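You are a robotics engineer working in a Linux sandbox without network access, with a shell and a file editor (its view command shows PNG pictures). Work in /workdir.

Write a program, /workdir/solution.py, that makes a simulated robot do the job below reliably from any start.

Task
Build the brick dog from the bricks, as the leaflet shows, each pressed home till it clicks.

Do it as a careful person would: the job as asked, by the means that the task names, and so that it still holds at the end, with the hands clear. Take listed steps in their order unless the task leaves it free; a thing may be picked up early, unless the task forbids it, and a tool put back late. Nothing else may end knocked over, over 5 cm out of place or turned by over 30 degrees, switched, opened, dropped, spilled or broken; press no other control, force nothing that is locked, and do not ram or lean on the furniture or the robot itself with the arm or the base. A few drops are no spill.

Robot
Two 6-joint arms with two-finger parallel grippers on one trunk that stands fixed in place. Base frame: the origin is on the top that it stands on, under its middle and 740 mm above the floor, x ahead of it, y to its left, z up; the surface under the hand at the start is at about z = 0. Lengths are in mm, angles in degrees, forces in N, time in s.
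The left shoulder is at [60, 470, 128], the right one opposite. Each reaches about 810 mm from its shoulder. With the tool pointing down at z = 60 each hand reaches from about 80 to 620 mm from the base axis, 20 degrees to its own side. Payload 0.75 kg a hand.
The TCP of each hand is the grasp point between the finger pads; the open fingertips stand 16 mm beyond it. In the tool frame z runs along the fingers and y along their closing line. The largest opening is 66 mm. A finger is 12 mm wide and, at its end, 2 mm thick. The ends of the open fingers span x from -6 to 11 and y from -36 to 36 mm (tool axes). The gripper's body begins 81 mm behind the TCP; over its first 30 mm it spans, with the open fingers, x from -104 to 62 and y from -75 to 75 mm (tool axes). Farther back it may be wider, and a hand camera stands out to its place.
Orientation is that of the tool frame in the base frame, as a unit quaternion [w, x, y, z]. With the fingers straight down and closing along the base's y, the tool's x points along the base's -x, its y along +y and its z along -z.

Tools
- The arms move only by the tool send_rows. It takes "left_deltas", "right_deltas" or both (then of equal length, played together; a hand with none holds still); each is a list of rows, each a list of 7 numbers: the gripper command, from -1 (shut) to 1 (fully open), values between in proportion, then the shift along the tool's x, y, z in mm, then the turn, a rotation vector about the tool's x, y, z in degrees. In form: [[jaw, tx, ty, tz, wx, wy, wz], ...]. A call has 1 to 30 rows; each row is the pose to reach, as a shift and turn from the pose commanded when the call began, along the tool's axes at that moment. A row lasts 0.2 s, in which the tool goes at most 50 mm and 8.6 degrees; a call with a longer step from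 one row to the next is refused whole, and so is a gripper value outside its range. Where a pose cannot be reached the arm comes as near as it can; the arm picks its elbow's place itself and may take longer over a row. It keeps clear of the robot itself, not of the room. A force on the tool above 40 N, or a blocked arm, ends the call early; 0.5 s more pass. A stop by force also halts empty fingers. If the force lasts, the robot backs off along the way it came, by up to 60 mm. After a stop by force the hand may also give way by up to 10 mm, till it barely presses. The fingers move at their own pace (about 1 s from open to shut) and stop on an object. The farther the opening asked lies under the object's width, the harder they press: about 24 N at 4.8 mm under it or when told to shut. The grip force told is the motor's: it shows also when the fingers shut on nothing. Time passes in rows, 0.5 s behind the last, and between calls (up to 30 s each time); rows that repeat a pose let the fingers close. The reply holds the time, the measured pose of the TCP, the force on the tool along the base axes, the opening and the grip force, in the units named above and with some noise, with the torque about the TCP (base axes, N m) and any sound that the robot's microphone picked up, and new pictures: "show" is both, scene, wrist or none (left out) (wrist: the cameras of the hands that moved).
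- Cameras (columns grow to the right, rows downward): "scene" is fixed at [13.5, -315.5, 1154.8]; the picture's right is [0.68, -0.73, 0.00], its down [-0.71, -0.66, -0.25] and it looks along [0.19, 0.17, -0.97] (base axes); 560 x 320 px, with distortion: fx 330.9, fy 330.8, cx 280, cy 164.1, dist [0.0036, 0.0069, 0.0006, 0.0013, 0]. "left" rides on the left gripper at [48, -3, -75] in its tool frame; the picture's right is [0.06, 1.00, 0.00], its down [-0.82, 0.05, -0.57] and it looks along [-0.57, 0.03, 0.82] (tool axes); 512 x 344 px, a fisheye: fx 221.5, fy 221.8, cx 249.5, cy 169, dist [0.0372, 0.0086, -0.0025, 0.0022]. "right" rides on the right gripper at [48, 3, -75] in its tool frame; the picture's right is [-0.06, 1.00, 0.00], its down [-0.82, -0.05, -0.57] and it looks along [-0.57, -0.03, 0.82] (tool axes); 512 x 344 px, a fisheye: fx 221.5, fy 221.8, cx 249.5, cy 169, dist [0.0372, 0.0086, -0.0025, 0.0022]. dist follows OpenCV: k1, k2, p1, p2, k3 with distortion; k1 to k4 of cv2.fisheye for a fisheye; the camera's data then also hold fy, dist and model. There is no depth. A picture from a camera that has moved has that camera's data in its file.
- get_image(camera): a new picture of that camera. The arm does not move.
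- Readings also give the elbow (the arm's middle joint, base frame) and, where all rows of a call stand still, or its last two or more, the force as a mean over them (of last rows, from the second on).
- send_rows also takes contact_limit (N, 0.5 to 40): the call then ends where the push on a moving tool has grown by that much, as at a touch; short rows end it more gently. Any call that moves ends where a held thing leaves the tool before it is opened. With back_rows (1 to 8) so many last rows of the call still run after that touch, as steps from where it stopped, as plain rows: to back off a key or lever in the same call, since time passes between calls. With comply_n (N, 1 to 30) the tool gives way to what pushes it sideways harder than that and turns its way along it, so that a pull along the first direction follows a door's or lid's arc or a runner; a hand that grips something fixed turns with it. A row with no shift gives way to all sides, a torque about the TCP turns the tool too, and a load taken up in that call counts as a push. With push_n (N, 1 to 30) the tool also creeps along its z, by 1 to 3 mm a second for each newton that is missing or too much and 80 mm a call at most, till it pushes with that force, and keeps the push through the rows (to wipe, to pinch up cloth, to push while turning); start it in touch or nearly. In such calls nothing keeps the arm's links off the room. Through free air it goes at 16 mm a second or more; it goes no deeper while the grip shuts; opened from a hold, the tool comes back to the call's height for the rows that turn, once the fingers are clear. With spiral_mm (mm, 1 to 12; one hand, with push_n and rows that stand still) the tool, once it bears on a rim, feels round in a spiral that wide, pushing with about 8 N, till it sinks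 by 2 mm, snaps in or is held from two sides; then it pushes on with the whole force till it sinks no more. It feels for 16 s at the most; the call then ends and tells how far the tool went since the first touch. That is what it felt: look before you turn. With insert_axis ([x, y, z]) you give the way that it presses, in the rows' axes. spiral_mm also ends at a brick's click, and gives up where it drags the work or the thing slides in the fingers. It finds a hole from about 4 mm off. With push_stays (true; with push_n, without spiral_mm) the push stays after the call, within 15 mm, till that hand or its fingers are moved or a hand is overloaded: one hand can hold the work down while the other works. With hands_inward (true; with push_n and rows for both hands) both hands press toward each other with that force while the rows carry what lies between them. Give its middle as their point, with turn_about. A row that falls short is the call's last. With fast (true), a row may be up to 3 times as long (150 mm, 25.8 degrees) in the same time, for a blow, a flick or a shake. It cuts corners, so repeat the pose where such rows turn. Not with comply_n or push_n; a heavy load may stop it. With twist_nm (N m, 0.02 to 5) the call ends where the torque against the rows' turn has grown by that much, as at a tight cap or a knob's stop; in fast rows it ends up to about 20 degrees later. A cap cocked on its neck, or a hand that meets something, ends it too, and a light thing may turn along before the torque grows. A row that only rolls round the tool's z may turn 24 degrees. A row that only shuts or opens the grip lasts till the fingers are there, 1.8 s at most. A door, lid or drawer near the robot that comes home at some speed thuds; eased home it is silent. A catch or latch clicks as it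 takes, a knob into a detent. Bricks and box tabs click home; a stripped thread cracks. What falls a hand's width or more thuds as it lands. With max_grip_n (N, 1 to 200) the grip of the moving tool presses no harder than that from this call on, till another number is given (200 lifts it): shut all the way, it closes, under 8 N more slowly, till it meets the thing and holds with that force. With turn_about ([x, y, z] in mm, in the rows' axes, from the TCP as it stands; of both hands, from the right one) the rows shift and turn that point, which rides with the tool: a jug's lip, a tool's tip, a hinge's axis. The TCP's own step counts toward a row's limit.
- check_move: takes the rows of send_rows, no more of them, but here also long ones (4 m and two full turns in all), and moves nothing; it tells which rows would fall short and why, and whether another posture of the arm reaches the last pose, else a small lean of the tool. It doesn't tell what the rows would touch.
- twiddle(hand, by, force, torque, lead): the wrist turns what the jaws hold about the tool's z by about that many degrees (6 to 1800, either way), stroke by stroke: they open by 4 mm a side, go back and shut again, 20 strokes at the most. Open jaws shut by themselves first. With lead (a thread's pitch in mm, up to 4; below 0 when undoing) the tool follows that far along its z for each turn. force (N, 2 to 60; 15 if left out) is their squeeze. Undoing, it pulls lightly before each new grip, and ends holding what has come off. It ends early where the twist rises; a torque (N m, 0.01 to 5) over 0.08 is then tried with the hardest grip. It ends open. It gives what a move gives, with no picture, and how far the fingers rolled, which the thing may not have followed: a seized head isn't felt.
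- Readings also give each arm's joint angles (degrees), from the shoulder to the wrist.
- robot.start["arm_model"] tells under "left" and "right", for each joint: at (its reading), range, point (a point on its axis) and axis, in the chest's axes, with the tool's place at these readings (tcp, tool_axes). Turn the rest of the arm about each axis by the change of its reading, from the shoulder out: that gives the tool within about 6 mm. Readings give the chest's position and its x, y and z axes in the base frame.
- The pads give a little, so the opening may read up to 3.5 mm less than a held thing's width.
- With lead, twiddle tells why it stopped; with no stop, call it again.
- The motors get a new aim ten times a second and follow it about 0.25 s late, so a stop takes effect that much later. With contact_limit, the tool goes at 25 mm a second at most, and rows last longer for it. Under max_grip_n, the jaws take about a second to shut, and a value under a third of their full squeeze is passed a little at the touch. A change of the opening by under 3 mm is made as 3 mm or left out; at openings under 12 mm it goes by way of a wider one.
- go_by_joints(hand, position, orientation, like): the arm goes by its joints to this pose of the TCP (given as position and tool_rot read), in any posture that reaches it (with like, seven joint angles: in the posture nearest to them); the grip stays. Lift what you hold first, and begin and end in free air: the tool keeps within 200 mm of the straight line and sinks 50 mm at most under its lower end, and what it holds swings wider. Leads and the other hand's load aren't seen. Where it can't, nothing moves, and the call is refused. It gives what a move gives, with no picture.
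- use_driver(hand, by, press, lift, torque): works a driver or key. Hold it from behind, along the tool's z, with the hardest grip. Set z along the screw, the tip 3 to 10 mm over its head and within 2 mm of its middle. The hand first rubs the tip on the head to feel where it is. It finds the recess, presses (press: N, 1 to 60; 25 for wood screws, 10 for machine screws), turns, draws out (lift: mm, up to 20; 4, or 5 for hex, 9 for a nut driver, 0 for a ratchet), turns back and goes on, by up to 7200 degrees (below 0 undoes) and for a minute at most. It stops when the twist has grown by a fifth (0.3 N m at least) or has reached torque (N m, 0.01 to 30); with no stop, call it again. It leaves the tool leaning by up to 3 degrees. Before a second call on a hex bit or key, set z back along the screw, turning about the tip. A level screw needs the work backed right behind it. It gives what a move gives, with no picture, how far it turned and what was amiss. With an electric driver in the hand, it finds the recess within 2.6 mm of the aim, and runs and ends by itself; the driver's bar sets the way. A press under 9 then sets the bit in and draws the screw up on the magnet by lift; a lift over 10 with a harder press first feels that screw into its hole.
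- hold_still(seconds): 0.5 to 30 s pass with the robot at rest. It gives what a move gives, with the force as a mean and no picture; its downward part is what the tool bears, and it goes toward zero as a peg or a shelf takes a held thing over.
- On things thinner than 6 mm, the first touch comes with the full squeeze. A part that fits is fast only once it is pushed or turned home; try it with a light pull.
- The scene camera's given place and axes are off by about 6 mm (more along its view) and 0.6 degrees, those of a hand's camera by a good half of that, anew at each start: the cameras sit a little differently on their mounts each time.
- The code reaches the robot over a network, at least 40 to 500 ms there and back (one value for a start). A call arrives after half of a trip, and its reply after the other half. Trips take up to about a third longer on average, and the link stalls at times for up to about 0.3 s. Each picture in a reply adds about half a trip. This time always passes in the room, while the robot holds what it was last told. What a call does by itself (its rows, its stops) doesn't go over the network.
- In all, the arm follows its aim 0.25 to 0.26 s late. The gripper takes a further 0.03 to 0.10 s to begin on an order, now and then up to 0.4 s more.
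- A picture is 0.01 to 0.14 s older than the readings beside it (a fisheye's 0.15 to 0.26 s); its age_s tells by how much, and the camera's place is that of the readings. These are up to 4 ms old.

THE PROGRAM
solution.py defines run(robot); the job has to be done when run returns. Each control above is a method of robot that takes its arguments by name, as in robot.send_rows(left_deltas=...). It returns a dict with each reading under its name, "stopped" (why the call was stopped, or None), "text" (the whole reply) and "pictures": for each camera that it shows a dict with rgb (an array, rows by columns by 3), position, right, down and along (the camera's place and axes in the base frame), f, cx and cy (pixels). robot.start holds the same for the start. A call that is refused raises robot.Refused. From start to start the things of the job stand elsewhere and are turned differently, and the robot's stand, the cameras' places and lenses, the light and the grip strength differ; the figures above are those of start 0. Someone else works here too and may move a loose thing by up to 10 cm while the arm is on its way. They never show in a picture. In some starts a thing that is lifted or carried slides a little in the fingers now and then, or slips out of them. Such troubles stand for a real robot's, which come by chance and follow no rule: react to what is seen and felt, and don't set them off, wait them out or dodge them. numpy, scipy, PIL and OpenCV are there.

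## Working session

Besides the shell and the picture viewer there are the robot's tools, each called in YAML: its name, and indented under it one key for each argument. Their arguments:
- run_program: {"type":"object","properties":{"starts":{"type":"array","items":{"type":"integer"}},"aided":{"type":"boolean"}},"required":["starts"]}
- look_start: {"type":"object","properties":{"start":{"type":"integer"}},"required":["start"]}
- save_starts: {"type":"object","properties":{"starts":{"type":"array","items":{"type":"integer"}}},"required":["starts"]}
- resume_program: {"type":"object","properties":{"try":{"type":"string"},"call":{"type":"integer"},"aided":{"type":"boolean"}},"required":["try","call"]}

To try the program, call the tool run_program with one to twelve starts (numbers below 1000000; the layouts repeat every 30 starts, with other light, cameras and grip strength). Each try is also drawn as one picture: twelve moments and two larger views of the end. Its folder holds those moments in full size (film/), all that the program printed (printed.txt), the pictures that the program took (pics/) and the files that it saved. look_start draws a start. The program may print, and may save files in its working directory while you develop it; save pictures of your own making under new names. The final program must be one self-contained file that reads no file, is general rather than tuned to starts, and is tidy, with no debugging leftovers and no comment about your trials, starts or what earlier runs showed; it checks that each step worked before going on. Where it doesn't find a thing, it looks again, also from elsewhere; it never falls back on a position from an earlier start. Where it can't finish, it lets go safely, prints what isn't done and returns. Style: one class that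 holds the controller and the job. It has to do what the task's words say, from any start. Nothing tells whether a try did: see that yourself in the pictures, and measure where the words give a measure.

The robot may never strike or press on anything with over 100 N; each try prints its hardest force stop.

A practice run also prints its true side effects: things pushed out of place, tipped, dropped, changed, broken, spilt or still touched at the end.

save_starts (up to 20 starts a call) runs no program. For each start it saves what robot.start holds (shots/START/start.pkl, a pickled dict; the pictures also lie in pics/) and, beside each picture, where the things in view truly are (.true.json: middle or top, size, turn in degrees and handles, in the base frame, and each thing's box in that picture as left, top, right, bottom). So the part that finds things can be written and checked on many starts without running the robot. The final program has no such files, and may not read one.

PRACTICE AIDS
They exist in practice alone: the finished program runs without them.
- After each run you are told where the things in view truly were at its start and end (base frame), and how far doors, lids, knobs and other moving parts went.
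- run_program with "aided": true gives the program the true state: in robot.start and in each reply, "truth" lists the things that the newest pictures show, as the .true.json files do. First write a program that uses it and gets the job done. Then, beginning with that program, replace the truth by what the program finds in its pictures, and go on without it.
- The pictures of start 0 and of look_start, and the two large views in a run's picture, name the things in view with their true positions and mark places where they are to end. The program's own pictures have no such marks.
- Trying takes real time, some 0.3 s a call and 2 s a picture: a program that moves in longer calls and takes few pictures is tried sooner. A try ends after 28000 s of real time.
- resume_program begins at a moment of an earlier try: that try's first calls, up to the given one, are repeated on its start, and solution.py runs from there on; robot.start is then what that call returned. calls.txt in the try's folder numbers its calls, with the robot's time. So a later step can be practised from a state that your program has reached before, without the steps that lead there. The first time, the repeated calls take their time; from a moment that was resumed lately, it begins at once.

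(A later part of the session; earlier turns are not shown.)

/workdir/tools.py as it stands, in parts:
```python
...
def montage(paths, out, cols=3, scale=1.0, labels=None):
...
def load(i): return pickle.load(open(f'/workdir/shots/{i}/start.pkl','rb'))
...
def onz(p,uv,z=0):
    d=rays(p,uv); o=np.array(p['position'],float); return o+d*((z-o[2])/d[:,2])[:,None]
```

View /workdir/tmp/a.png

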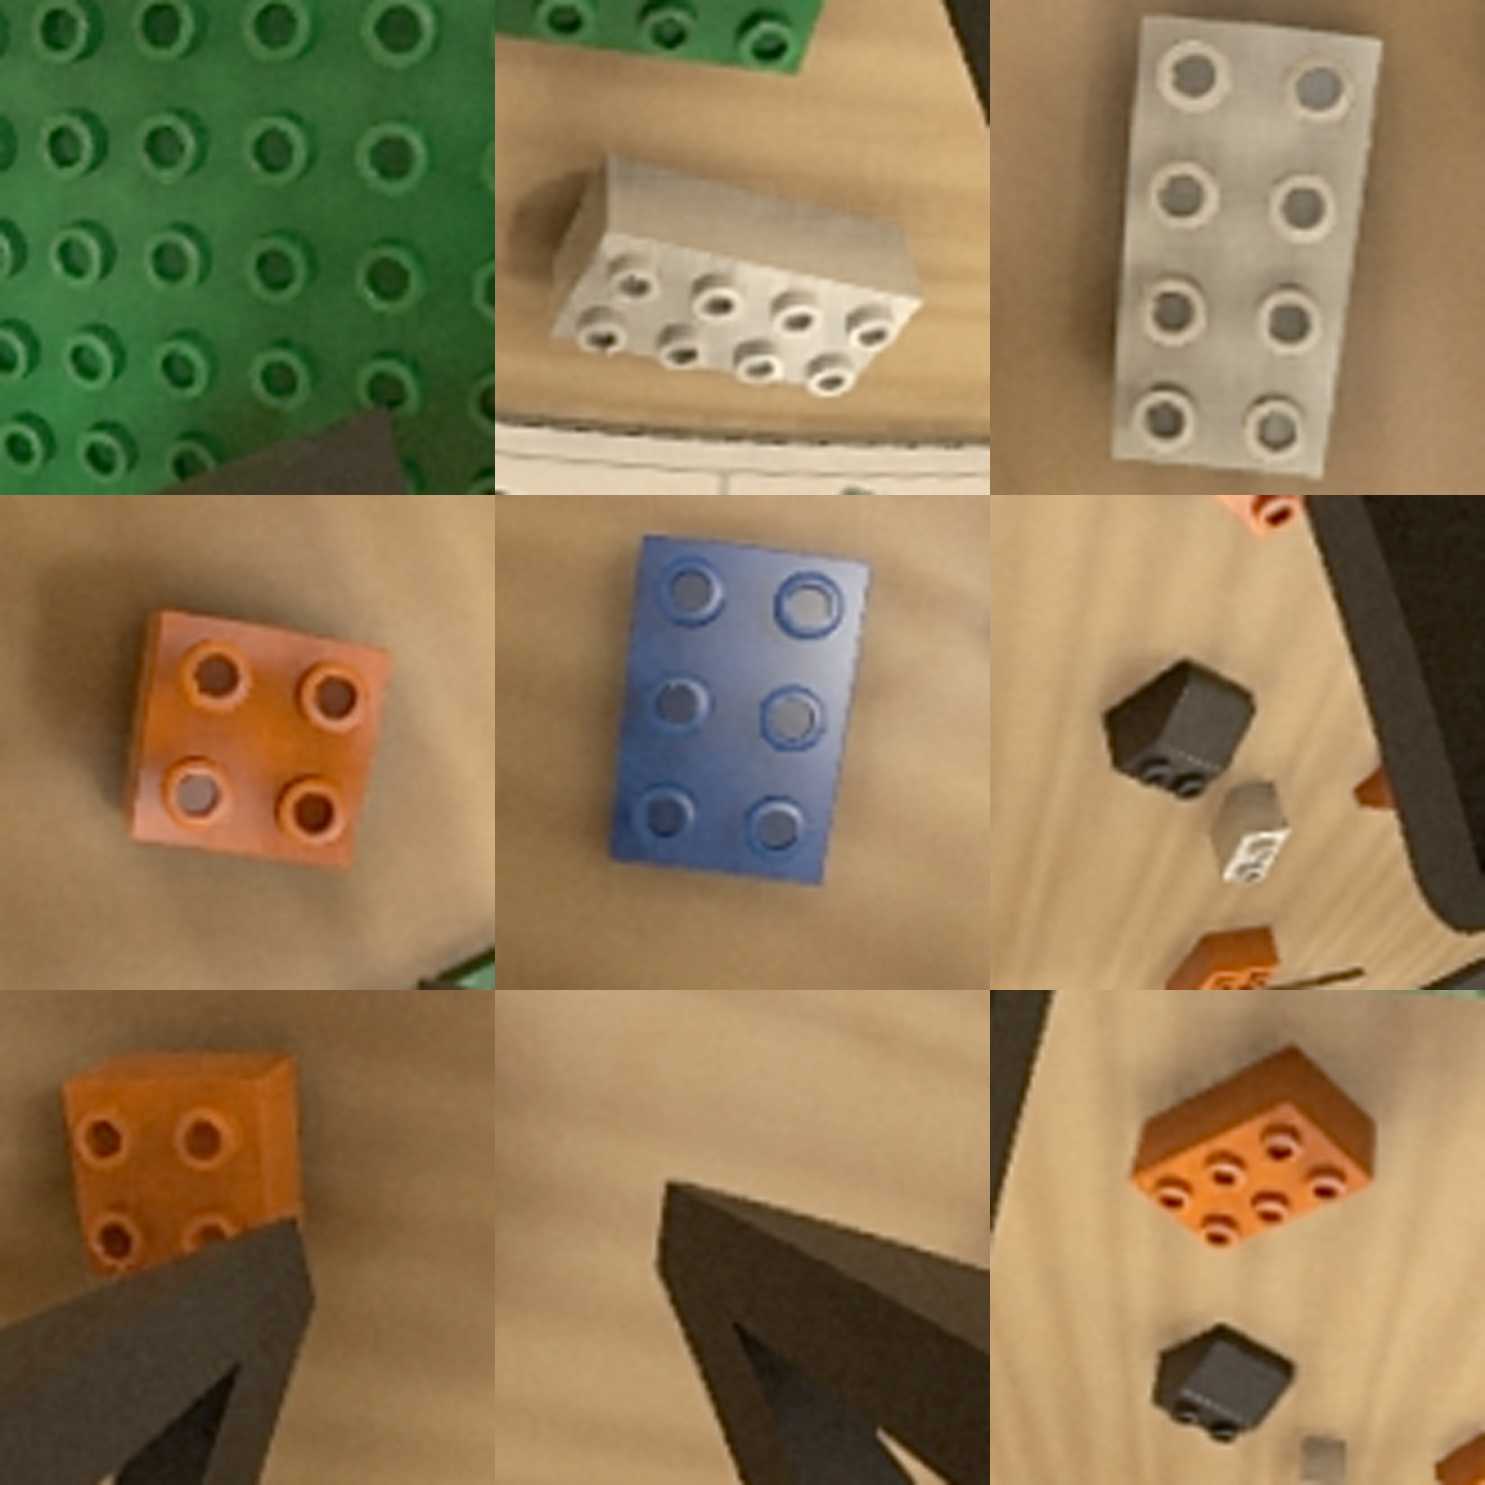

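```bash
cd /workdir; mkdir -p src; cat > src/v0.py <<'E'
import cv2
import numpy as np
from types import SimpleNamespace as Record
from functools import lru_cache
from scipy.spatial.transform import Rotation

PITCH, BRICK, PLATE, GAP = 16.0, 19.2, 6.4, 0.1
STUD_HEIGHT, STUD_RADIUS, STUD_BORE, SLOPE_LIP = 4.3, 4.7, 2.9, 4.0
KINDS = {
    'base': ('green', 12, 6, PLATE, 'box'),
    'red round': ('red', 2, 2, BRICK, 'round'),
    'white 2x4': ('white', 4, 2, BRICK, 'box'),
    'white 2x8': ('white', 8, 2, BRICK, 'box'),
    'white 1x2': ('white', 1, 2, BRICK, 'box'),
    'orange 2x2': ('orange', 2, 2, BRICK, 'box'),
    'orange 2x3': ('orange', 3, 2, BRICK, 'box'),
    'orange 2x4': ('orange', 4, 2, BRICK, 'box'),
    'orange slope': ('orange', 2, 2, BRICK, 'slope'),
    'black 2x3': ('black', 3, 2, BRICK, 'box'),
    'black round': ('black', 2, 2, PLATE, 'round'),
    'black slope': ('black', 2, 2, BRICK, 'slope'),
    'blue plate': ('blue', 3, 2, PLATE, 'box'),
}

def pose(position=(0, 0, 0), rotation=None):
    T = np.eye(4)
    T[:3, 3] = position
    if rotation is not None:
        T[:3, :3] = rotation
    return T

def turn(x=0.0, y=0.0, z=0.0):
    return Rotation.from_rotvec([x, y, z], degrees=True).as_matrix()

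def flat(x, y, z, yaw):
    return pose((x, y, z), turn(z=yaw))

def inverse(T):
    return pose(-T[:3, :3].T @ T[:3, 3], T[:3, :3].T)

def apply(T, points):
    return points @ T[:3, :3].T + T[:3, 3]

def from_twist(v):
    return pose(v[:3], turn(*v[3:]))

def to_twist(T):
    return np.r_[T[:3, 3], Rotation.from_matrix(T[:3, :3]).as_rotvec(degrees=True)]

def unit(v):
    return v / np.maximum(np.linalg.norm(v, axis=-1, keepdims=True), 1e-9)

def project(view, p):
    x, y, z = p[..., 0], p[..., 1], p[..., 2]
    k = view.dist
    if view.fisheye:
        r = np.hypot(x, y) + 1e-9
        a = np.arctan2(r, z)
        a2 = a * a
        s = a * (1 + a2 * (k[0] + a2 * (k[1] + a2 * (k[2] + a2 * k[3])))) / r
        u, v = x * s, y * s
    else:
        z = np.maximum(z, 1.0)
        x, y = x / z, y / z
        r2 = np.minimum(x * x + y * y, 4.0)
        s = 1 + r2 * (k[0] + r2 * (k[1] + r2 * k[4]))
        u = x * s + 2 * k[2] * x * y + k[3] * (r2 + 2 * x * x)
        v = y * s + k[2] * (r2 + 2 * y * y) + 2 * k[3] * x * y
    return np.stack([view.K[0, 0] * u + view.K[0, 2], view.K[1, 1] * v + view.K[1, 2]], -1)

def rays(view, uv):
    undistort = cv2.fisheye.undistortPoints if view.fisheye else cv2.undistortPoints
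    n = undistort(np.asarray(uv, float).reshape(-1, 1, 2), view.K, view.dist).reshape(-1, 2)
    return unit(np.c_[n, np.ones(len(n))])

def make_view(picture):
    axes = np.array([picture['right'], picture['down'], picture['along']], float).T
    view = Record(rgb=np.ascontiguousarray(picture['rgb'][..., :3]), fisheye=picture.get('model') == 'fisheye',
                  dist=np.array(picture.get('dist', np.zeros(5)), float),
                  K=np.array([[picture['f'], 0, picture['cx']], [0, picture.get('fy', picture['f']), picture['cy']], [0, 0, 1.0]]),
                  camera=pose(picture['position'], Rotation.from_matrix(axes).as_matrix()))
    tone = cv2.GaussianBlur(np.sqrt(view.rgb.astype(np.float32) + 8) * 20, (0, 0), 0.6)
    view.gx = cv2.Scharr(tone, cv2.CV_32F, 1, 0) / 32
    view.gy = cv2.Scharr(tone, cv2.CV_32F, 0, 1) / 32
    h, w = view.rgb.shape[:2]
    view.usable = np.zeros((h, w), np.uint8)
    view.usable[2:-2, 2:-2] = 1
    if view.fisheye:
        v, u = np.mgrid[:h, :w]
        view.usable[np.hypot(u - picture['cx'], v - picture['cy']) > 255] = 0
    return view

def sample(image, uv, mode=cv2.INTER_LINEAR):
    grid = uv.reshape(-1, uv.shape[-2], 2).astype(np.float32)
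    out = cv2.remap(image, grid, None, mode, borderMode=cv2.BORDER_CONSTANT)
    return out.reshape(uv.shape[:-1] + image.shape[2:])

def ring(radius, z, count):
    a = (np.arange(count) + 0.5) * 2 * np.pi / count
    out = np.c_[np.cos(a), np.sin(a), np.zeros(count)]
    return out * radius + [0, 0, z], np.c_[-out[:, 1], out[:, 0], out[:, 2]], out

def line(a, b, spacing=1.6):
    a, b = np.array(a, float), np.array(b, float)
    length = np.linalg.norm(b - a)
    count = max(1, int((length - 2) / spacing))
    s = (length / 2 + (np.arange(count) - (count - 1) / 2) * spacing) / length
    return a + s[:, None] * (b - a), np.tile((b - a) / length, (count, 1))

@lru_cache(None)
def shape(kind):
    colour, nx, ny, height, form = KINDS[kind]
    a, b = nx * PITCH / 2 - GAP, ny * PITCH / 2 - GAP
    studs = np.array([[(i - (nx - 1) / 2) * PITCH, (j - (ny - 1) / 2) * PITCH, height]
                      for i in range(1 if form == 'slope' else nx) for j in range(ny)])
    planes = [[0, 0, 1, height], [0, 0, -1, 0]]
    if form == 'round':
        edges = [ring(a, z, 60)[:2] for z in (0, height)]
        planes += [[*n, a] for n in ring(a, 0, 24)[2]]
        corners = np.vstack([ring(a, z, 24)[0] for z in (0, height)])
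    else:
        side = [(-a, 0), (a, 0), (a, height), (-a, height)]
        planes += [[1, 0, 0, a], [-1, 0, 0, a], [0, 1, 0, b], [0, -1, 0, b]]
        if form == 'slope':
            side[2:3] = [(a, SLOPE_LIP), (0, height)]
            n = unit(np.array([height - SLOPE_LIP, 0, a]))
            planes.append([*n, n[2] * height])
        edges = [line((x, -b, z), (x, b, z)) for x, z in side]
        edges += [line((p[0], y, p[1]), (q[0], y, q[1])) for y in (-b, b) for p, q in zip(side, side[1:] + side[:1])]
        corners = np.array([(x, y, z) for x, z in side for y in (-b, b)])
    tags = [np.zeros(sum(len(e[0]) for e in edges), int)]
    for stud in studs:
        for tag, (radius, z, count) in enumerate([(STUD_RADIUS, STUD_HEIGHT, 12), (STUD_BORE, STUD_HEIGHT, 10), (STUD_RADIUS, 0, 12)], 1):
            p, t, _ = ring(radius, z, count)
            edges.append((p + stud, t)); tags.append(np.full(count, tag))
    return Record(kind=kind, colour=colour, form=form, height=height, half=np.array([a, b]), studs=studs, corners=corners,
                  planes=np.array(planes, float), points=np.vstack([e[0] for e in edges]),
                  tangents=np.vstack([e[1] for e in edges]), tags=np.concatenate(tags))

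def behind_solid(planes, points, eye, margin=0.15):
    at_point = points @ planes[:, :3].T - planes[:, 3] + margin
    at_eye = planes[:, :3] @ eye - planes[:, 3] + margin
    slope = at_eye - at_point
    s = -at_point / np.where(np.abs(slope) < 1e-9, 1e-9, slope)
    enter = np.where(slope < 0, s, 0).max(1)
    leave = np.where(slope >= 0, s, 1).min(1)
    return np.maximum(enter, 0) < np.minimum(leave, 1)

def behind_studs(studs, points, eye):
    ray = eye - points
    rise = np.maximum(ray[:, 2], 1e-6)
    low = np.maximum((studs[0, 2] - points[:, 2]) / rise, 0)
    high = (studs[0, 2] + STUD_HEIGHT - 0.1 - points[:, 2]) / rise
    hidden = np.zeros(len(points), bool)
    i = np.flatnonzero(high > low)
    to_stud = studs[None, :, :2] - points[i, None, :2]
    d = ray[i, None, :2]
    s = np.clip((to_stud * d).sum(2) / ((d * d).sum(2) + 1e-9), low[i, None], high[i, None])
    hidden[i] = (((to_stud - s[..., None] * d) ** 2).sum(2) < (STUD_RADIUS - 0.1) ** 2).any(1)
    return hidden

def visible_edges(view, T, parts, covers=()):
    """parts, covers: (shape, pose in the model's frame); T: model to camera."""
    eye = inverse(T)[:3, 3]
    points, tangents, owner, tags = [], [], [], []
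    for index, (s, place) in enumerate(parts):
        p, t, g = s.points, s.tangents, s.tags
        if s.form == 'round':
            e = apply(inverse(place), eye)
            for sign in (-1, 1):
                angle = np.arctan2(e[1], e[0]) + sign * np.arccos(min(1, s.half[0] / (np.hypot(*e[:2]) + 1e-9)))
                x, y = s.half[0] * np.cos(angle), s.half[0] * np.sin(angle)
                lp, lt = line((x, y, 0), (x, y, s.height))
                p, t, g = np.vstack([p, lp]), np.vstack([t, lt]), np.r_[g, np.zeros(len(lp), int)]
        points.append(apply(place, p)); tangents.append(t @ place[:3, :3].T)
        owner.append(np.full(len(p), index)); tags.append(g)
    points, tangents, owner, tags = np.vstack(points), np.vstack(tangents), np.concatenate(owner), np.concatenate(tags)
    keep = np.flatnonzero(sample(view.usable, project(view, apply(T, points)), cv2.INTER_NEAREST) > 0)
    for s, place in list(parts)[::-1] + list(covers):
        back = inverse(place)
        p, e = apply(back, points[keep]), apply(back, eye)
        hidden = behind_solid(s.planes, p, e)
        if len(s.studs):
            hidden |= behind_studs(s.studs, p, e)
        keep = keep[~hidden]
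    return Record(points=points[keep], tangents=tangents[keep], owner=owner[keep], tags=tags[keep])

def linearise(view, T, edges):
    p = apply(T, edges.points)
    uv = project(view, p)
    J = np.stack([(project(view, p + 0.01 * T[:3, k]) - uv) / 0.01 for k in range(3)], -1)
    t = unit(np.einsum('nij,nj->ni', J, edges.tangents))
    normal = np.c_[-t[:, 1], t[:, 0]]
    row = np.einsum('ni,nij->nj', normal, J)
    return uv, normal, np.c_[row, np.cross(edges.points, row) * np.pi / 180], J

def edge_strength(view, uv, normal):
    gx, gy = sample(view.gx, uv), sample(view.gy, uv)
    across = ((gx * normal[..., :1] + gy * normal[..., 1:]) ** 2).sum(-1)
    total = (gx * gx + gy * gy).sum(-1) + 1e-6
    return np.sqrt(across) * across / total

def nearest_edges(view, uv, normal, reach):
    s = np.arange(-reach - 1, reach + 1.01, 0.5)
    g = edge_strength(view, uv[:, None] + s[:, None] * normal[:, None], normal[:, None])
    mid = g[:, 1:-1]
    peak = (mid >= g[:, :-2]) & (mid > g[:, 2:])
    merit = peak * mid / (mid + 8) * np.exp(-0.5 * (s[1:-1] / (0.7 * reach)) ** 2)
    k = merit.argmax(1); i = np.arange(len(k))
    a, b, c = g[i, k], g[i, k + 1], g[i, k + 2]
    offset = s[k + 1] + 0.5 * np.clip((a - c) / (2 * np.minimum(a - 2 * b + c, -1e-6)), -0.5, 0.5)
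    return offset, (merit[i, k] > 0) * b * b / (b * b + 25)

def fit_edges(view, T, parts, covers=(), spread=(5, 5, 5, 3, 3, 3), reaches=(4, 4, 3, 3, 2, 2, 1.5, 1.5, 1.5), prior=None):
    start = T if prior is None else prior
    edges = visible_edges(view, T, parts, covers)
    stiffness = np.diag(1 / np.array(spread, float) ** 2)
    for reach in reaches:
        uv, normal, A, _ = linearise(view, T, edges)
        offset, trust = nearest_edges(view, uv, normal, reach)
        step = np.zeros(6); drift = to_twist(inverse(start) @ T)
        for scale in (reach, reach / 2, reach / 3):
            w = trust / (1 + ((offset - A @ step) / scale) ** 2) ** 2
            H = A.T @ (A * w[:, None]) + stiffness
            step = np.linalg.solve(H, A.T @ (w * offset) - stiffness @ drift)
        T = T @ from_twist(step)
    miss = offset - A @ step
    return Record(T=T, edges=edges, miss=miss, trust=trust, H=H, uv=uv, normal=normal,
                  match=float(np.mean(trust * np.exp(-0.5 * (miss / 0.5) ** 2))))
E
cat > dev.py <<'E'
import sys; sys.path.insert(0,'/workdir/src')
from tools import montage, load
import pickle, json, time, cv2, numpy as np
np.set_printoptions(suppress=True,precision=2,linewidth=160)
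def overlay(view,uvs,S=3,box=None,cols=((0,255,255),(255,0,255),(255,255,0),(0,0,255))):
    im=(255*(view.rgb[...,::-1]/255.)**0.75).astype(np.uint8)
    x0,y0,x1,y1=box or (0,0,im.shape[1],im.shape[0])
    x0=max(0,int(x0));y0=max(0,int(y0))
    im=cv2.resize(im[y0:int(y1),x0:int(x1)],None,fx=S,fy=S,interpolation=cv2.INTER_CUBIC)
    for uv,c in zip(uvs,cols*20):
        for u,v in uv: cv2.circle(im,(int(round(((u-x0+.5)*S-.5)*4)),int(round(((v-y0+.5)*S-.5)*4))),3,c,-1,cv2.LINE_AA,2)
    return im
E
cat > t1.py <<'E'
from dev import *; from v0 import *
L=pickle.load(open('runs/005_start0/log.pkl','rb'))[1:]
parts=[(shape('base'),np.eye(4))]
W=flat(302,-206,0,89); ims=[]
for i,l in enumerate(L[:17]):
    v=make_view(l['reply']['pictures']['right'])
    T0=inverse(v.camera)@W
    t=time.time()
    e=visible_edges(v,T0,parts); 
    best=None
    for dx in range(-12,13,4):
      for dy in range(-12,13,4):
        for yaw in(-3,0,3):
          T=T0@flat(dx,dy,0,yaw)
          if i>0 and (dx or dy or yaw): continue
          if i>0: T=inverse(v.camera@C)@W
          f=fit_edges(v,T,parts,spread=(20,20,20,9,9,9),reaches=(8,8,6,6,4,4,3,3,2,2,1.5,1.5))
          if best is None or f.match>best.match: best=f
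    f=fit_edges(v,best.T,parts,spread=(20,20,20,9,9,9))
    C=inverse(v.camera)@W@inverse(f.T)
    true=W@inverse(f.T); r=l['reply']
    print(l['tag'],round(f.match,2),'cam err base',true[:3,3]-v.camera[:3,3],to_twist(true@inverse(v.camera))[3:],round(time.time()-t,2),[round(np.median((f.miss)[f.edges.tags==k]),2) for k in range(4)])
    ims.append(overlay(v,[project(v,apply(f.T,f.edges.points))],2,(110,0,410,200)))
montage([ims[i] for i in (0,2,7,8,10,15)],'tmp/a.png',3)
E
python3 t1.py
```

```text
plate0 0.63 cam err base [ 4.02 -5.43  3.1 ] [-2.68  0.12  3.8 ] 15.09 [np.float64(-0.08), np.float64(-0.02), np.float64(-0.16), np.float64(0.3)]
plate-45 0.17 cam err base [-6.46 -1.93  1.33] [-3.44  0.58  3.79] 0.16 [np.float64(-0.06), np.float64(-0.07), np.float64(-0.01), np.float64(-0.37)]
plate-90 0.15 cam err base [-16.63  19.29  -0.35] [-7.46 -0.86  4.55] 0.11 [np.float64(0.12), np.float64(-0.11), np.float64(-0.03), np.float64(-0.25)]
plate-135 0.14 cam err base [ 7.13 32.57 -8.22] [-9.11  7.02  5.45] 0.15 [np.float64(-0.02), np.float64(-0.26), np.float64(0.03), np.float64(-0.12)]
plate-90 0.14 cam err base [-19.92  20.97  -5.02] [-8.82 -2.08  5.42] 0.18 [np.float64(-0.17), np.float64(-0.1), np.float64(0.19), np.float64(-0.0)]
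plate-45 0.19 cam err base [-30.06  -2.58  -8.68] [-4.94 -8.66  7.72] 0.39 [np.float64(-0.44), np.float64(-0.09), np.float64(-0.2), np.float64(-0.21)]
plate0 0.63 cam err base [ 4.56 -5.5   3.26] [-2.62  0.18  3.82] 0.18 [np.float64(-0.01), np.float64(-0.02), np.float64(-0.14), np.float64(0.24)]
plate45 0.22 cam err base [36.51  5.66  5.29] [-2.84  9.61  3.84] 0.18 [np.float64(0.01), np.float64(-0.12), np.float64(-0.06), np.float64(-0.16)]
plate90 0.41 cam err base [13.63 23.99  3.33] [-5.31  2.45  4.36] 0.17 [np.float64(-0.09), np.float64(-0.16), np.float64(-0.16), np.float64(-0.26)]
plate135 0.15 cam err base [-39.15  37.87   2.96] [-10.16 -12.76   3.79] 0.18 [np.float64(-0.07), np.float64(-0.28), np.float64(-0.08), np.float64(-0.26)]
plate170 0.14 cam err base [-23.08  19.79   5.89] [-4.17 -6.02  3.32] 0.19 [np.float64(-0.11), np.float64(-0.09), np.float64(0.01), np.float64(-0.27)]
plate135 0.59 cam err base [ 7.03 18.36  3.8 ] [-2.65  0.79  3.94] 0.16 [np.float64(-0.02), np.float64(-0.04), np.float64(-0.14), np.float64(0.29)]
plate90 0.28 cam err base [8.17 8.8  5.47] [-2.67  0.32  3.86] 0.13 [np.float64(-0.02), np.float64(-0.37), np.float64(-0.22), np.float64(-0.27)]
plate45 0.25 cam err base [6.38 4.76 4.59] [-2.29 -0.27  3.95] 0.16 [np.float64(0.01), np.float64(-0.28), np.float64(-0.2), np.float64(-0.36)]
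plate0 0.21 cam err base [8.48 2.61 5.74] [-2.53  1.52  3.86] 0.18 [np.float64(-0.03), np.float64(-0.31), np.float64(-0.14), np.float64(-0.17)]
platez200 0.23 cam err base [16.03 38.64  8.97] [-9.97  3.04  2.16] 0.17 [np.float64(0.0), np.float64(-0.33), np.float64(-0.19), np.float64(-0.4)]
platez140 0.45 cam err base [ 7.6  18.54  5.31] [-4.69  1.1   3.3 ] 0.17 [np.float64(0.02), np.float64(0.07), np.float64(-0.2), np.float64(-0.09)]
```

View /workdir/tmp/a.png

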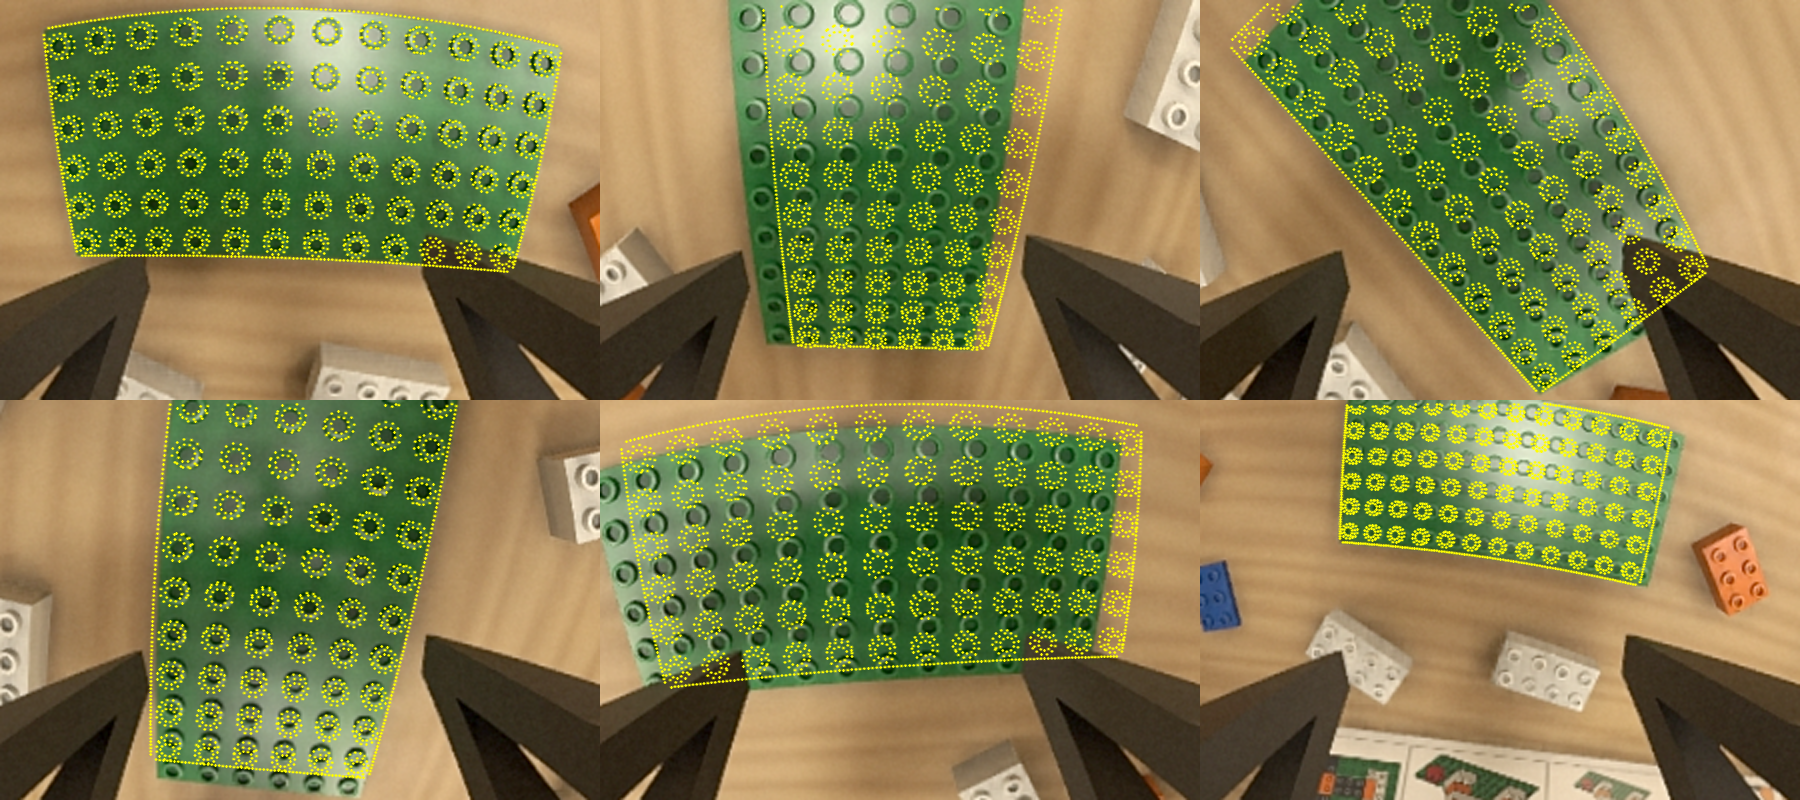

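```bash
cd /workdir; python3 -c "import matplotlib; print(matplotlib.__version__)"; cat > t2.py <<'E'
from dev import *; from v0 import *
cols=dict(green=(0,200,0),white=(255,255,255),red=(0,0,255),orange=(0,140,255),black=(120,120,120),blue=(255,80,0),wood=(90,200,200))
canv=np.zeros((800,1600,3),np.uint8)
rng=np.random.default_rng(0)
pts=[];woods=[]
for i in range(30):
    s=load(i)
    for c in('scene','left','right'):
        v=make_view(s['pictures'][c]); lin=(cv2.GaussianBlur(v.rgb.astype(np.float32),(0,0),0.7)/255+.02)**2.2
        X,Y=np.meshgrid(np.arange(100,460,10.),np.arange(-400,300,10.)); G=np.c_[X.ravel(),Y.ravel(),0*X.ravel()]
        uv=project(v,apply(inverse(v.camera),G)); ok=sample(v.usable,uv,0)>0
        px=sample(lin,uv[ok]); 
        q=np.log(px[:,0]/px[:,2]); px=px[(q>0.5)&(px[:,1]>0.04)&(px[:,0]>px[:,1])]
        wood=np.median(px,0); woods.append((c,*(wood/wood[1]),wood[1]))
        for p in px[rng.integers(len(px),size=60)]: pts.append(('wood',p/wood))
        for t in json.load(open(f'shots/{i}/pics/000_{c}.true.json'))['things']:
            if 'box' not in t: continue
            l,tp,r,b=t['box']; 
            if min(r-l,b-tp)<(9 if c=='scene' else 15): continue
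            uv=np.array([(l+r)/2,(tp+b)/2])-.5+rng.uniform(-.17,.17,(6,2))*min(r-l,b-tp)*(2 if 'base' in t['name'] else 1)
            for p in sample(lin,uv): pts.append((t['name'].split()[0],p/wood))
for n,p in pts:
    l=np.log(p); a=l[0]-l[1]; b=l[2]-l[1]
    cv2.circle(canv,(int(400+a*130),int(550-b*130)),1,cols[n],-1)
    cv2.circle(canv,(int(1200+(l[2]-l[0])*100),int(300-l.mean()*110)),1,cols[n],-1)
for k in range(-3,4):
    cv2.line(canv,(400+130*k,0),(400+130*k,800),(50,50,50)); cv2.line(canv,(0,550-130*k),(800,550-130*k),(50,50,50))
    cv2.line(canv,(1200+100*k,0),(1200+100*k,800),(50,50,50)); cv2.line(canv,(800,300-110*k),(1600,300-110*k),(50,50,50))
cv2.imwrite('tmp/a.png',canv)
for c in('scene','left','right'):
    w=np.array([x[1:] for x in woods if x[0]==c]); print(c,w.min(0),np.median(w,0),w.max(0))
for n in cols: print(n,np.median([p for m,p in pts if m==n],0))
E
python3 t2.py
```

```text
Traceback (most recent call last):
  File "<string>", line 1, in <module>
    import matplotlib; print(matplotlib.__version__)
    ^^^^^^^^^^^^^^^^^
ModuleNotFoundError: No module named 'matplotlib'
/workdir/t2.py:23: RuntimeWarning: divide by zero encountered in log
  l=np.log(p); a=l[0]-l[1]; b=l[2]-l[1]
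/workdir/t2.py:23: RuntimeWarning: invalid value encountered in scalar subtract
  l=np.log(p); a=l[0]-l[1]; b=l[2]-l[1]
Traceback (most recent call last):
  File "/workdir/t2.py", line 24, in <module>
    cv2.circle(canv,(int(400+a*130),int(550-b*130)),1,cols[n],-1)
                     ~~~^^^^^^^^^^^
ValueError: cannot convert float NaN to integer
```

View /workdir/tmp/a.png

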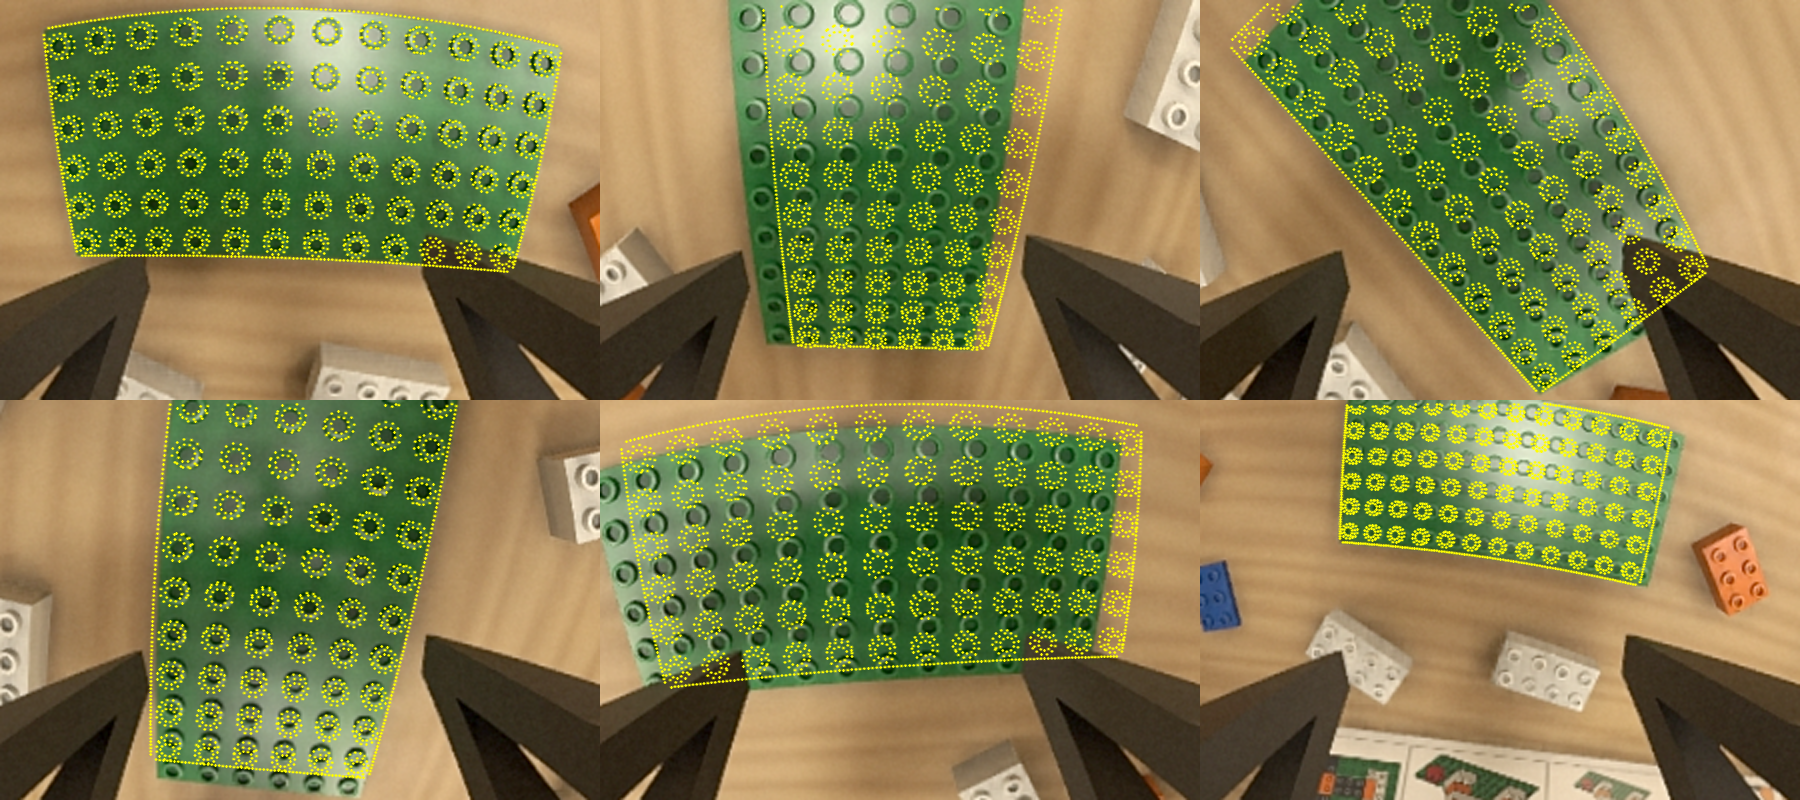

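```bash
cd /workdir; sed -i 's/^for n,p in pts:$/pts=[(n,p) for n,p in pts if p.min()>0]\nfor n,p in pts:/' t2.py; python3 t2.py && cp tmp/a.png tmp/col.png
```

```text
scene [1.52 1.   0.38 0.12] [1.88 1.   0.42 0.18] [2.14 1.   0.49 0.29]
left [1.62 1.   0.36 0.1 ] [1.93 1.   0.39 0.17] [2.26 1.   0.45 0.28]
right [1.73 1.   0.35 0.12] [1.91 1.   0.4  0.18] [2.24 1.   0.46 0.35]
green [0.11 0.67 0.46]
white [1.26 1.92 3.43]
red [0.67 0.06 0.07]
orange [1.29 0.42 0.07]
black [0.05 0.07 0.12]
blue [0.03 0.16 1.39]
wood [1. 1. 1.]
```

View /workdir/tmp/col.png

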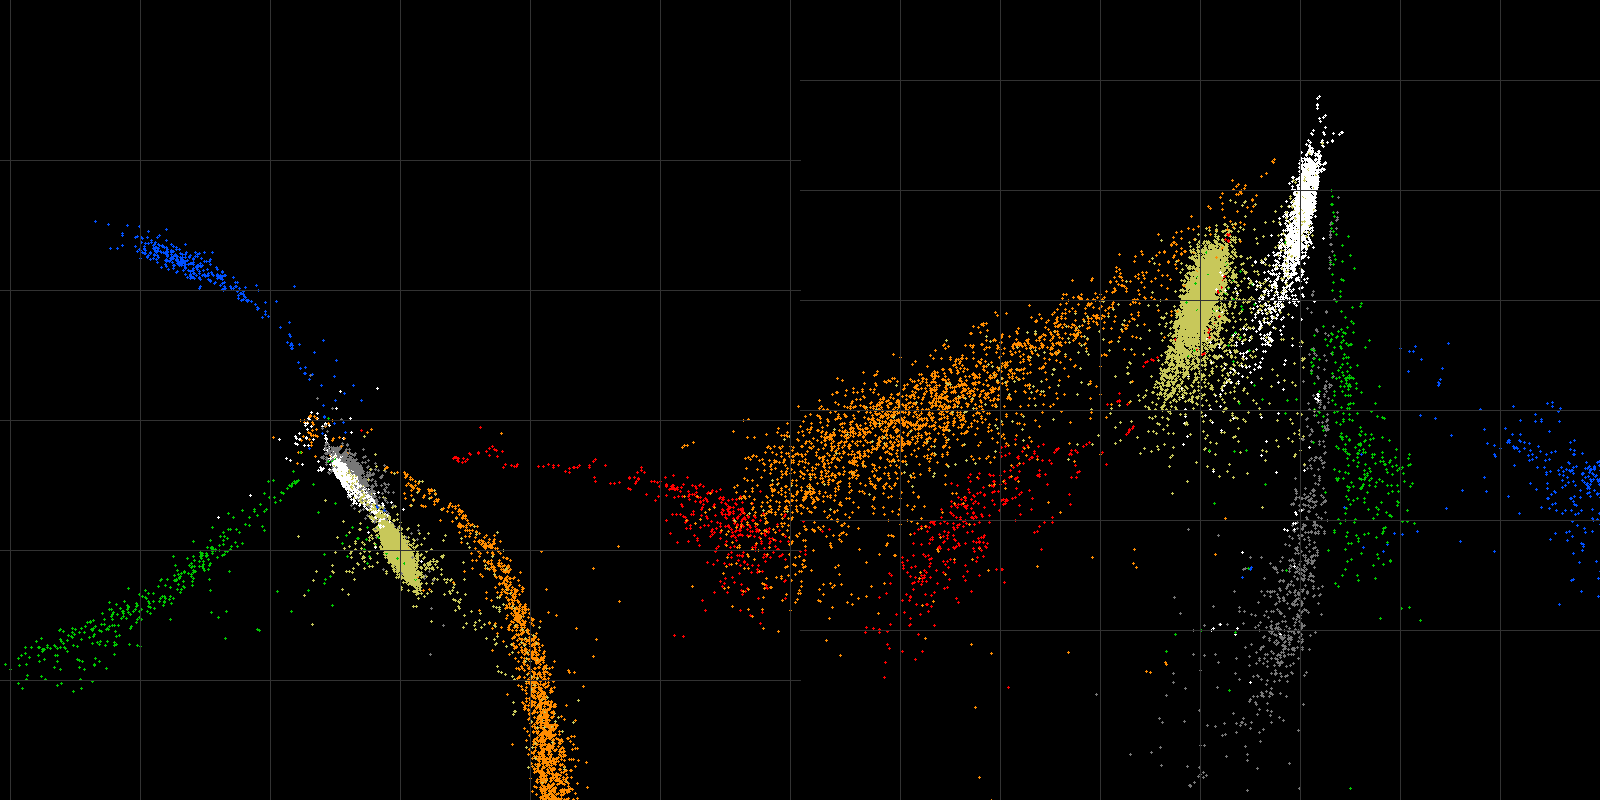

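```bash
cd /workdir; python3 - <<'E'
s=open('src/v0.py').read()
s=s.replace('''def pose(position''','''COLOURS = {
    'wood': (1.0, 1.0, 1.0), 'green': (0.04, 0.58, 0.27), 'white': (1.3, 1.9, 3.3), 'orange': (1.3, 0.42, 0.035),
    'red': (0.66, 0.045, 0.035), 'blue': (0.02, 0.15, 1.38), 'black': (0.04, 0.052, 0.085),
}
GLARE = (0.53, 1.0, 2.3)
CHANNEL = {name: i for i, name in enumerate(COLOURS)}
TABLE_LOW, TABLE_STEP, TABLE_SIZE = np.array([-3.6, -3.6, -5.0]), np.array([0.05, 0.05, 0.25]), np.array([144, 144, 28])

def pose(position''',1)
s=s.replace('''def make_view(picture):''','''def colour_cell(relative):
    l = np.log(relative)
    key = np.stack([l[..., 0] - l[..., 1], l[..., 2] - l[..., 1], l.mean(-1)], -1)
    cell = np.clip(((key - TABLE_LOW) / TABLE_STEP).astype(int), 0, TABLE_SIZE - 1)
    return np.ravel_multi_index(tuple(np.moveaxis(cell, -1, 0)), TABLE_SIZE)

@lru_cache(None)
def colour_table():
    rng, count, layers = np.random.default_rng(0), 200000, []
    for name, albedo in COLOURS.items():
        wood = name == 'wood'
        light = np.where(rng.random(count) < (0.8 if wood else 0.5), rng.normal(0, 0.3, count), rng.normal(-0.8, 0.55, count))
        shade = np.exp(light[:, None] + np.minimum(light, 0.3)[:, None] * np.array([-0.1, 0, 0.16] if name != 'black' else [-0.04, 0, 0.04]))
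        gloss = np.exp(np.minimum(rng.normal(-4.5, 0.9 if wood else 2.1, count) + light, -2.3 if wood else 0.5))
        value = shade * albedo + gloss[:, None] * GLARE
        value *= np.exp(rng.normal(0, 0.05, (count, 1)) * [-0.5, 0, 1] + rng.normal(0, 0.02, (count, 3)))
        value = np.maximum(value + rng.normal(0, 0.003, (count, 3)) * [0.5, 1, 2.5], 0) + np.array([0.001, 0.002, 0.005])
        cells = np.bincount(colour_cell(value), minlength=TABLE_SIZE.prod()).reshape(TABLE_SIZE).astype(np.float32)
        layers.append((gaussian_filter(cells, 0.7) + 0.02 * gaussian_filter(cells, (3, 3, 1.5)) + 1e-5) * (3 if wood else 1))
    table = np.stack(layers, -1).reshape(-1, len(COLOURS))
    return table / table.sum(1, keepdims=True)

def colour_maps(view):
    linear = (cv2.GaussianBlur(view.rgb.astype(np.float32), (0, 0), 0.6) / 255 + 0.02) ** 2.2
    x, y = np.meshgrid(np.arange(0, 520, 8.0), np.arange(-640, 400, 8.0))
    uv = project(view, apply(inverse(view.camera), np.c_[x.ravel(), y.ravel(), np.zeros(x.size)]))
    uv = np.vstack([uv, np.mgrid[130:390:8, 10:150:8].reshape(2, -1).T]) if view.fisheye else uv
    pixels = sample(linear, uv[sample(view.usable, uv, cv2.INTER_NEAREST) > 0])
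    pixels = pixels[pixels[:, 1] > 0.03]
    chroma = np.log(pixels[:, ::2] / pixels[:, 1:2])
    centre = np.log([1.9, 0.4])
    for radius in (0.35, 0.2, 0.15):
        near = np.linalg.norm(chroma - centre, axis=1) < radius
        if near.sum() < 10:
            break
        centre = np.median(chroma[near], 0)
    level = np.median(pixels[near, 1]) if near.any() else 0.18
    wood = level * np.exp([centre[0], 0, centre[1]])
    chances = colour_table()[colour_cell(linear / wood)]
    return [np.ascontiguousarray(chances[..., k]) for k in range(len(COLOURS))]

def make_view(picture):''')
s=s.replace("> 255] = 0\n    return view","> 255] = 0\n    view.colour = colour_maps(view)\n    return view")
s=s.replace("from scipy.spatial","from scipy.ndimage import gaussian_filter\nfrom scipy.spatial")
open('src/v0.py','w').write(s)
E
cat >> dev.py <<'E'
PAL=np.array([(60,100,120),(0,200,0),(255,255,255),(0,140,255),(0,0,255),(255,80,0),(0,0,0)],np.float32)
def colim(v): return (np.stack(v.colour,-1)@PAL).astype(np.uint8)
E
cat > t3.py <<'E'
from dev import *; from v0 import *
L=pickle.load(open('runs/005_start0/log.pkl','rb'))[1:]
t=time.time(); colour_table(); print(time.time()-t)
P=[L[i]['reply']['pictures']['right'] for i in(0,8,17,22,24,25)]+[load(i)['pictures'][c] for i,c in[(9,'right'),(3,'right'),(1,'right'),(6,'scene'),(7,'scene'),(8,'scene')]]
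t=time.time()
montage([colim(make_view(p)) for p in P],'tmp/a.png',3); print(time.time()-t)
E
python3 t3.py
```

```text
0.8230259418487549
0.3919243812561035
```

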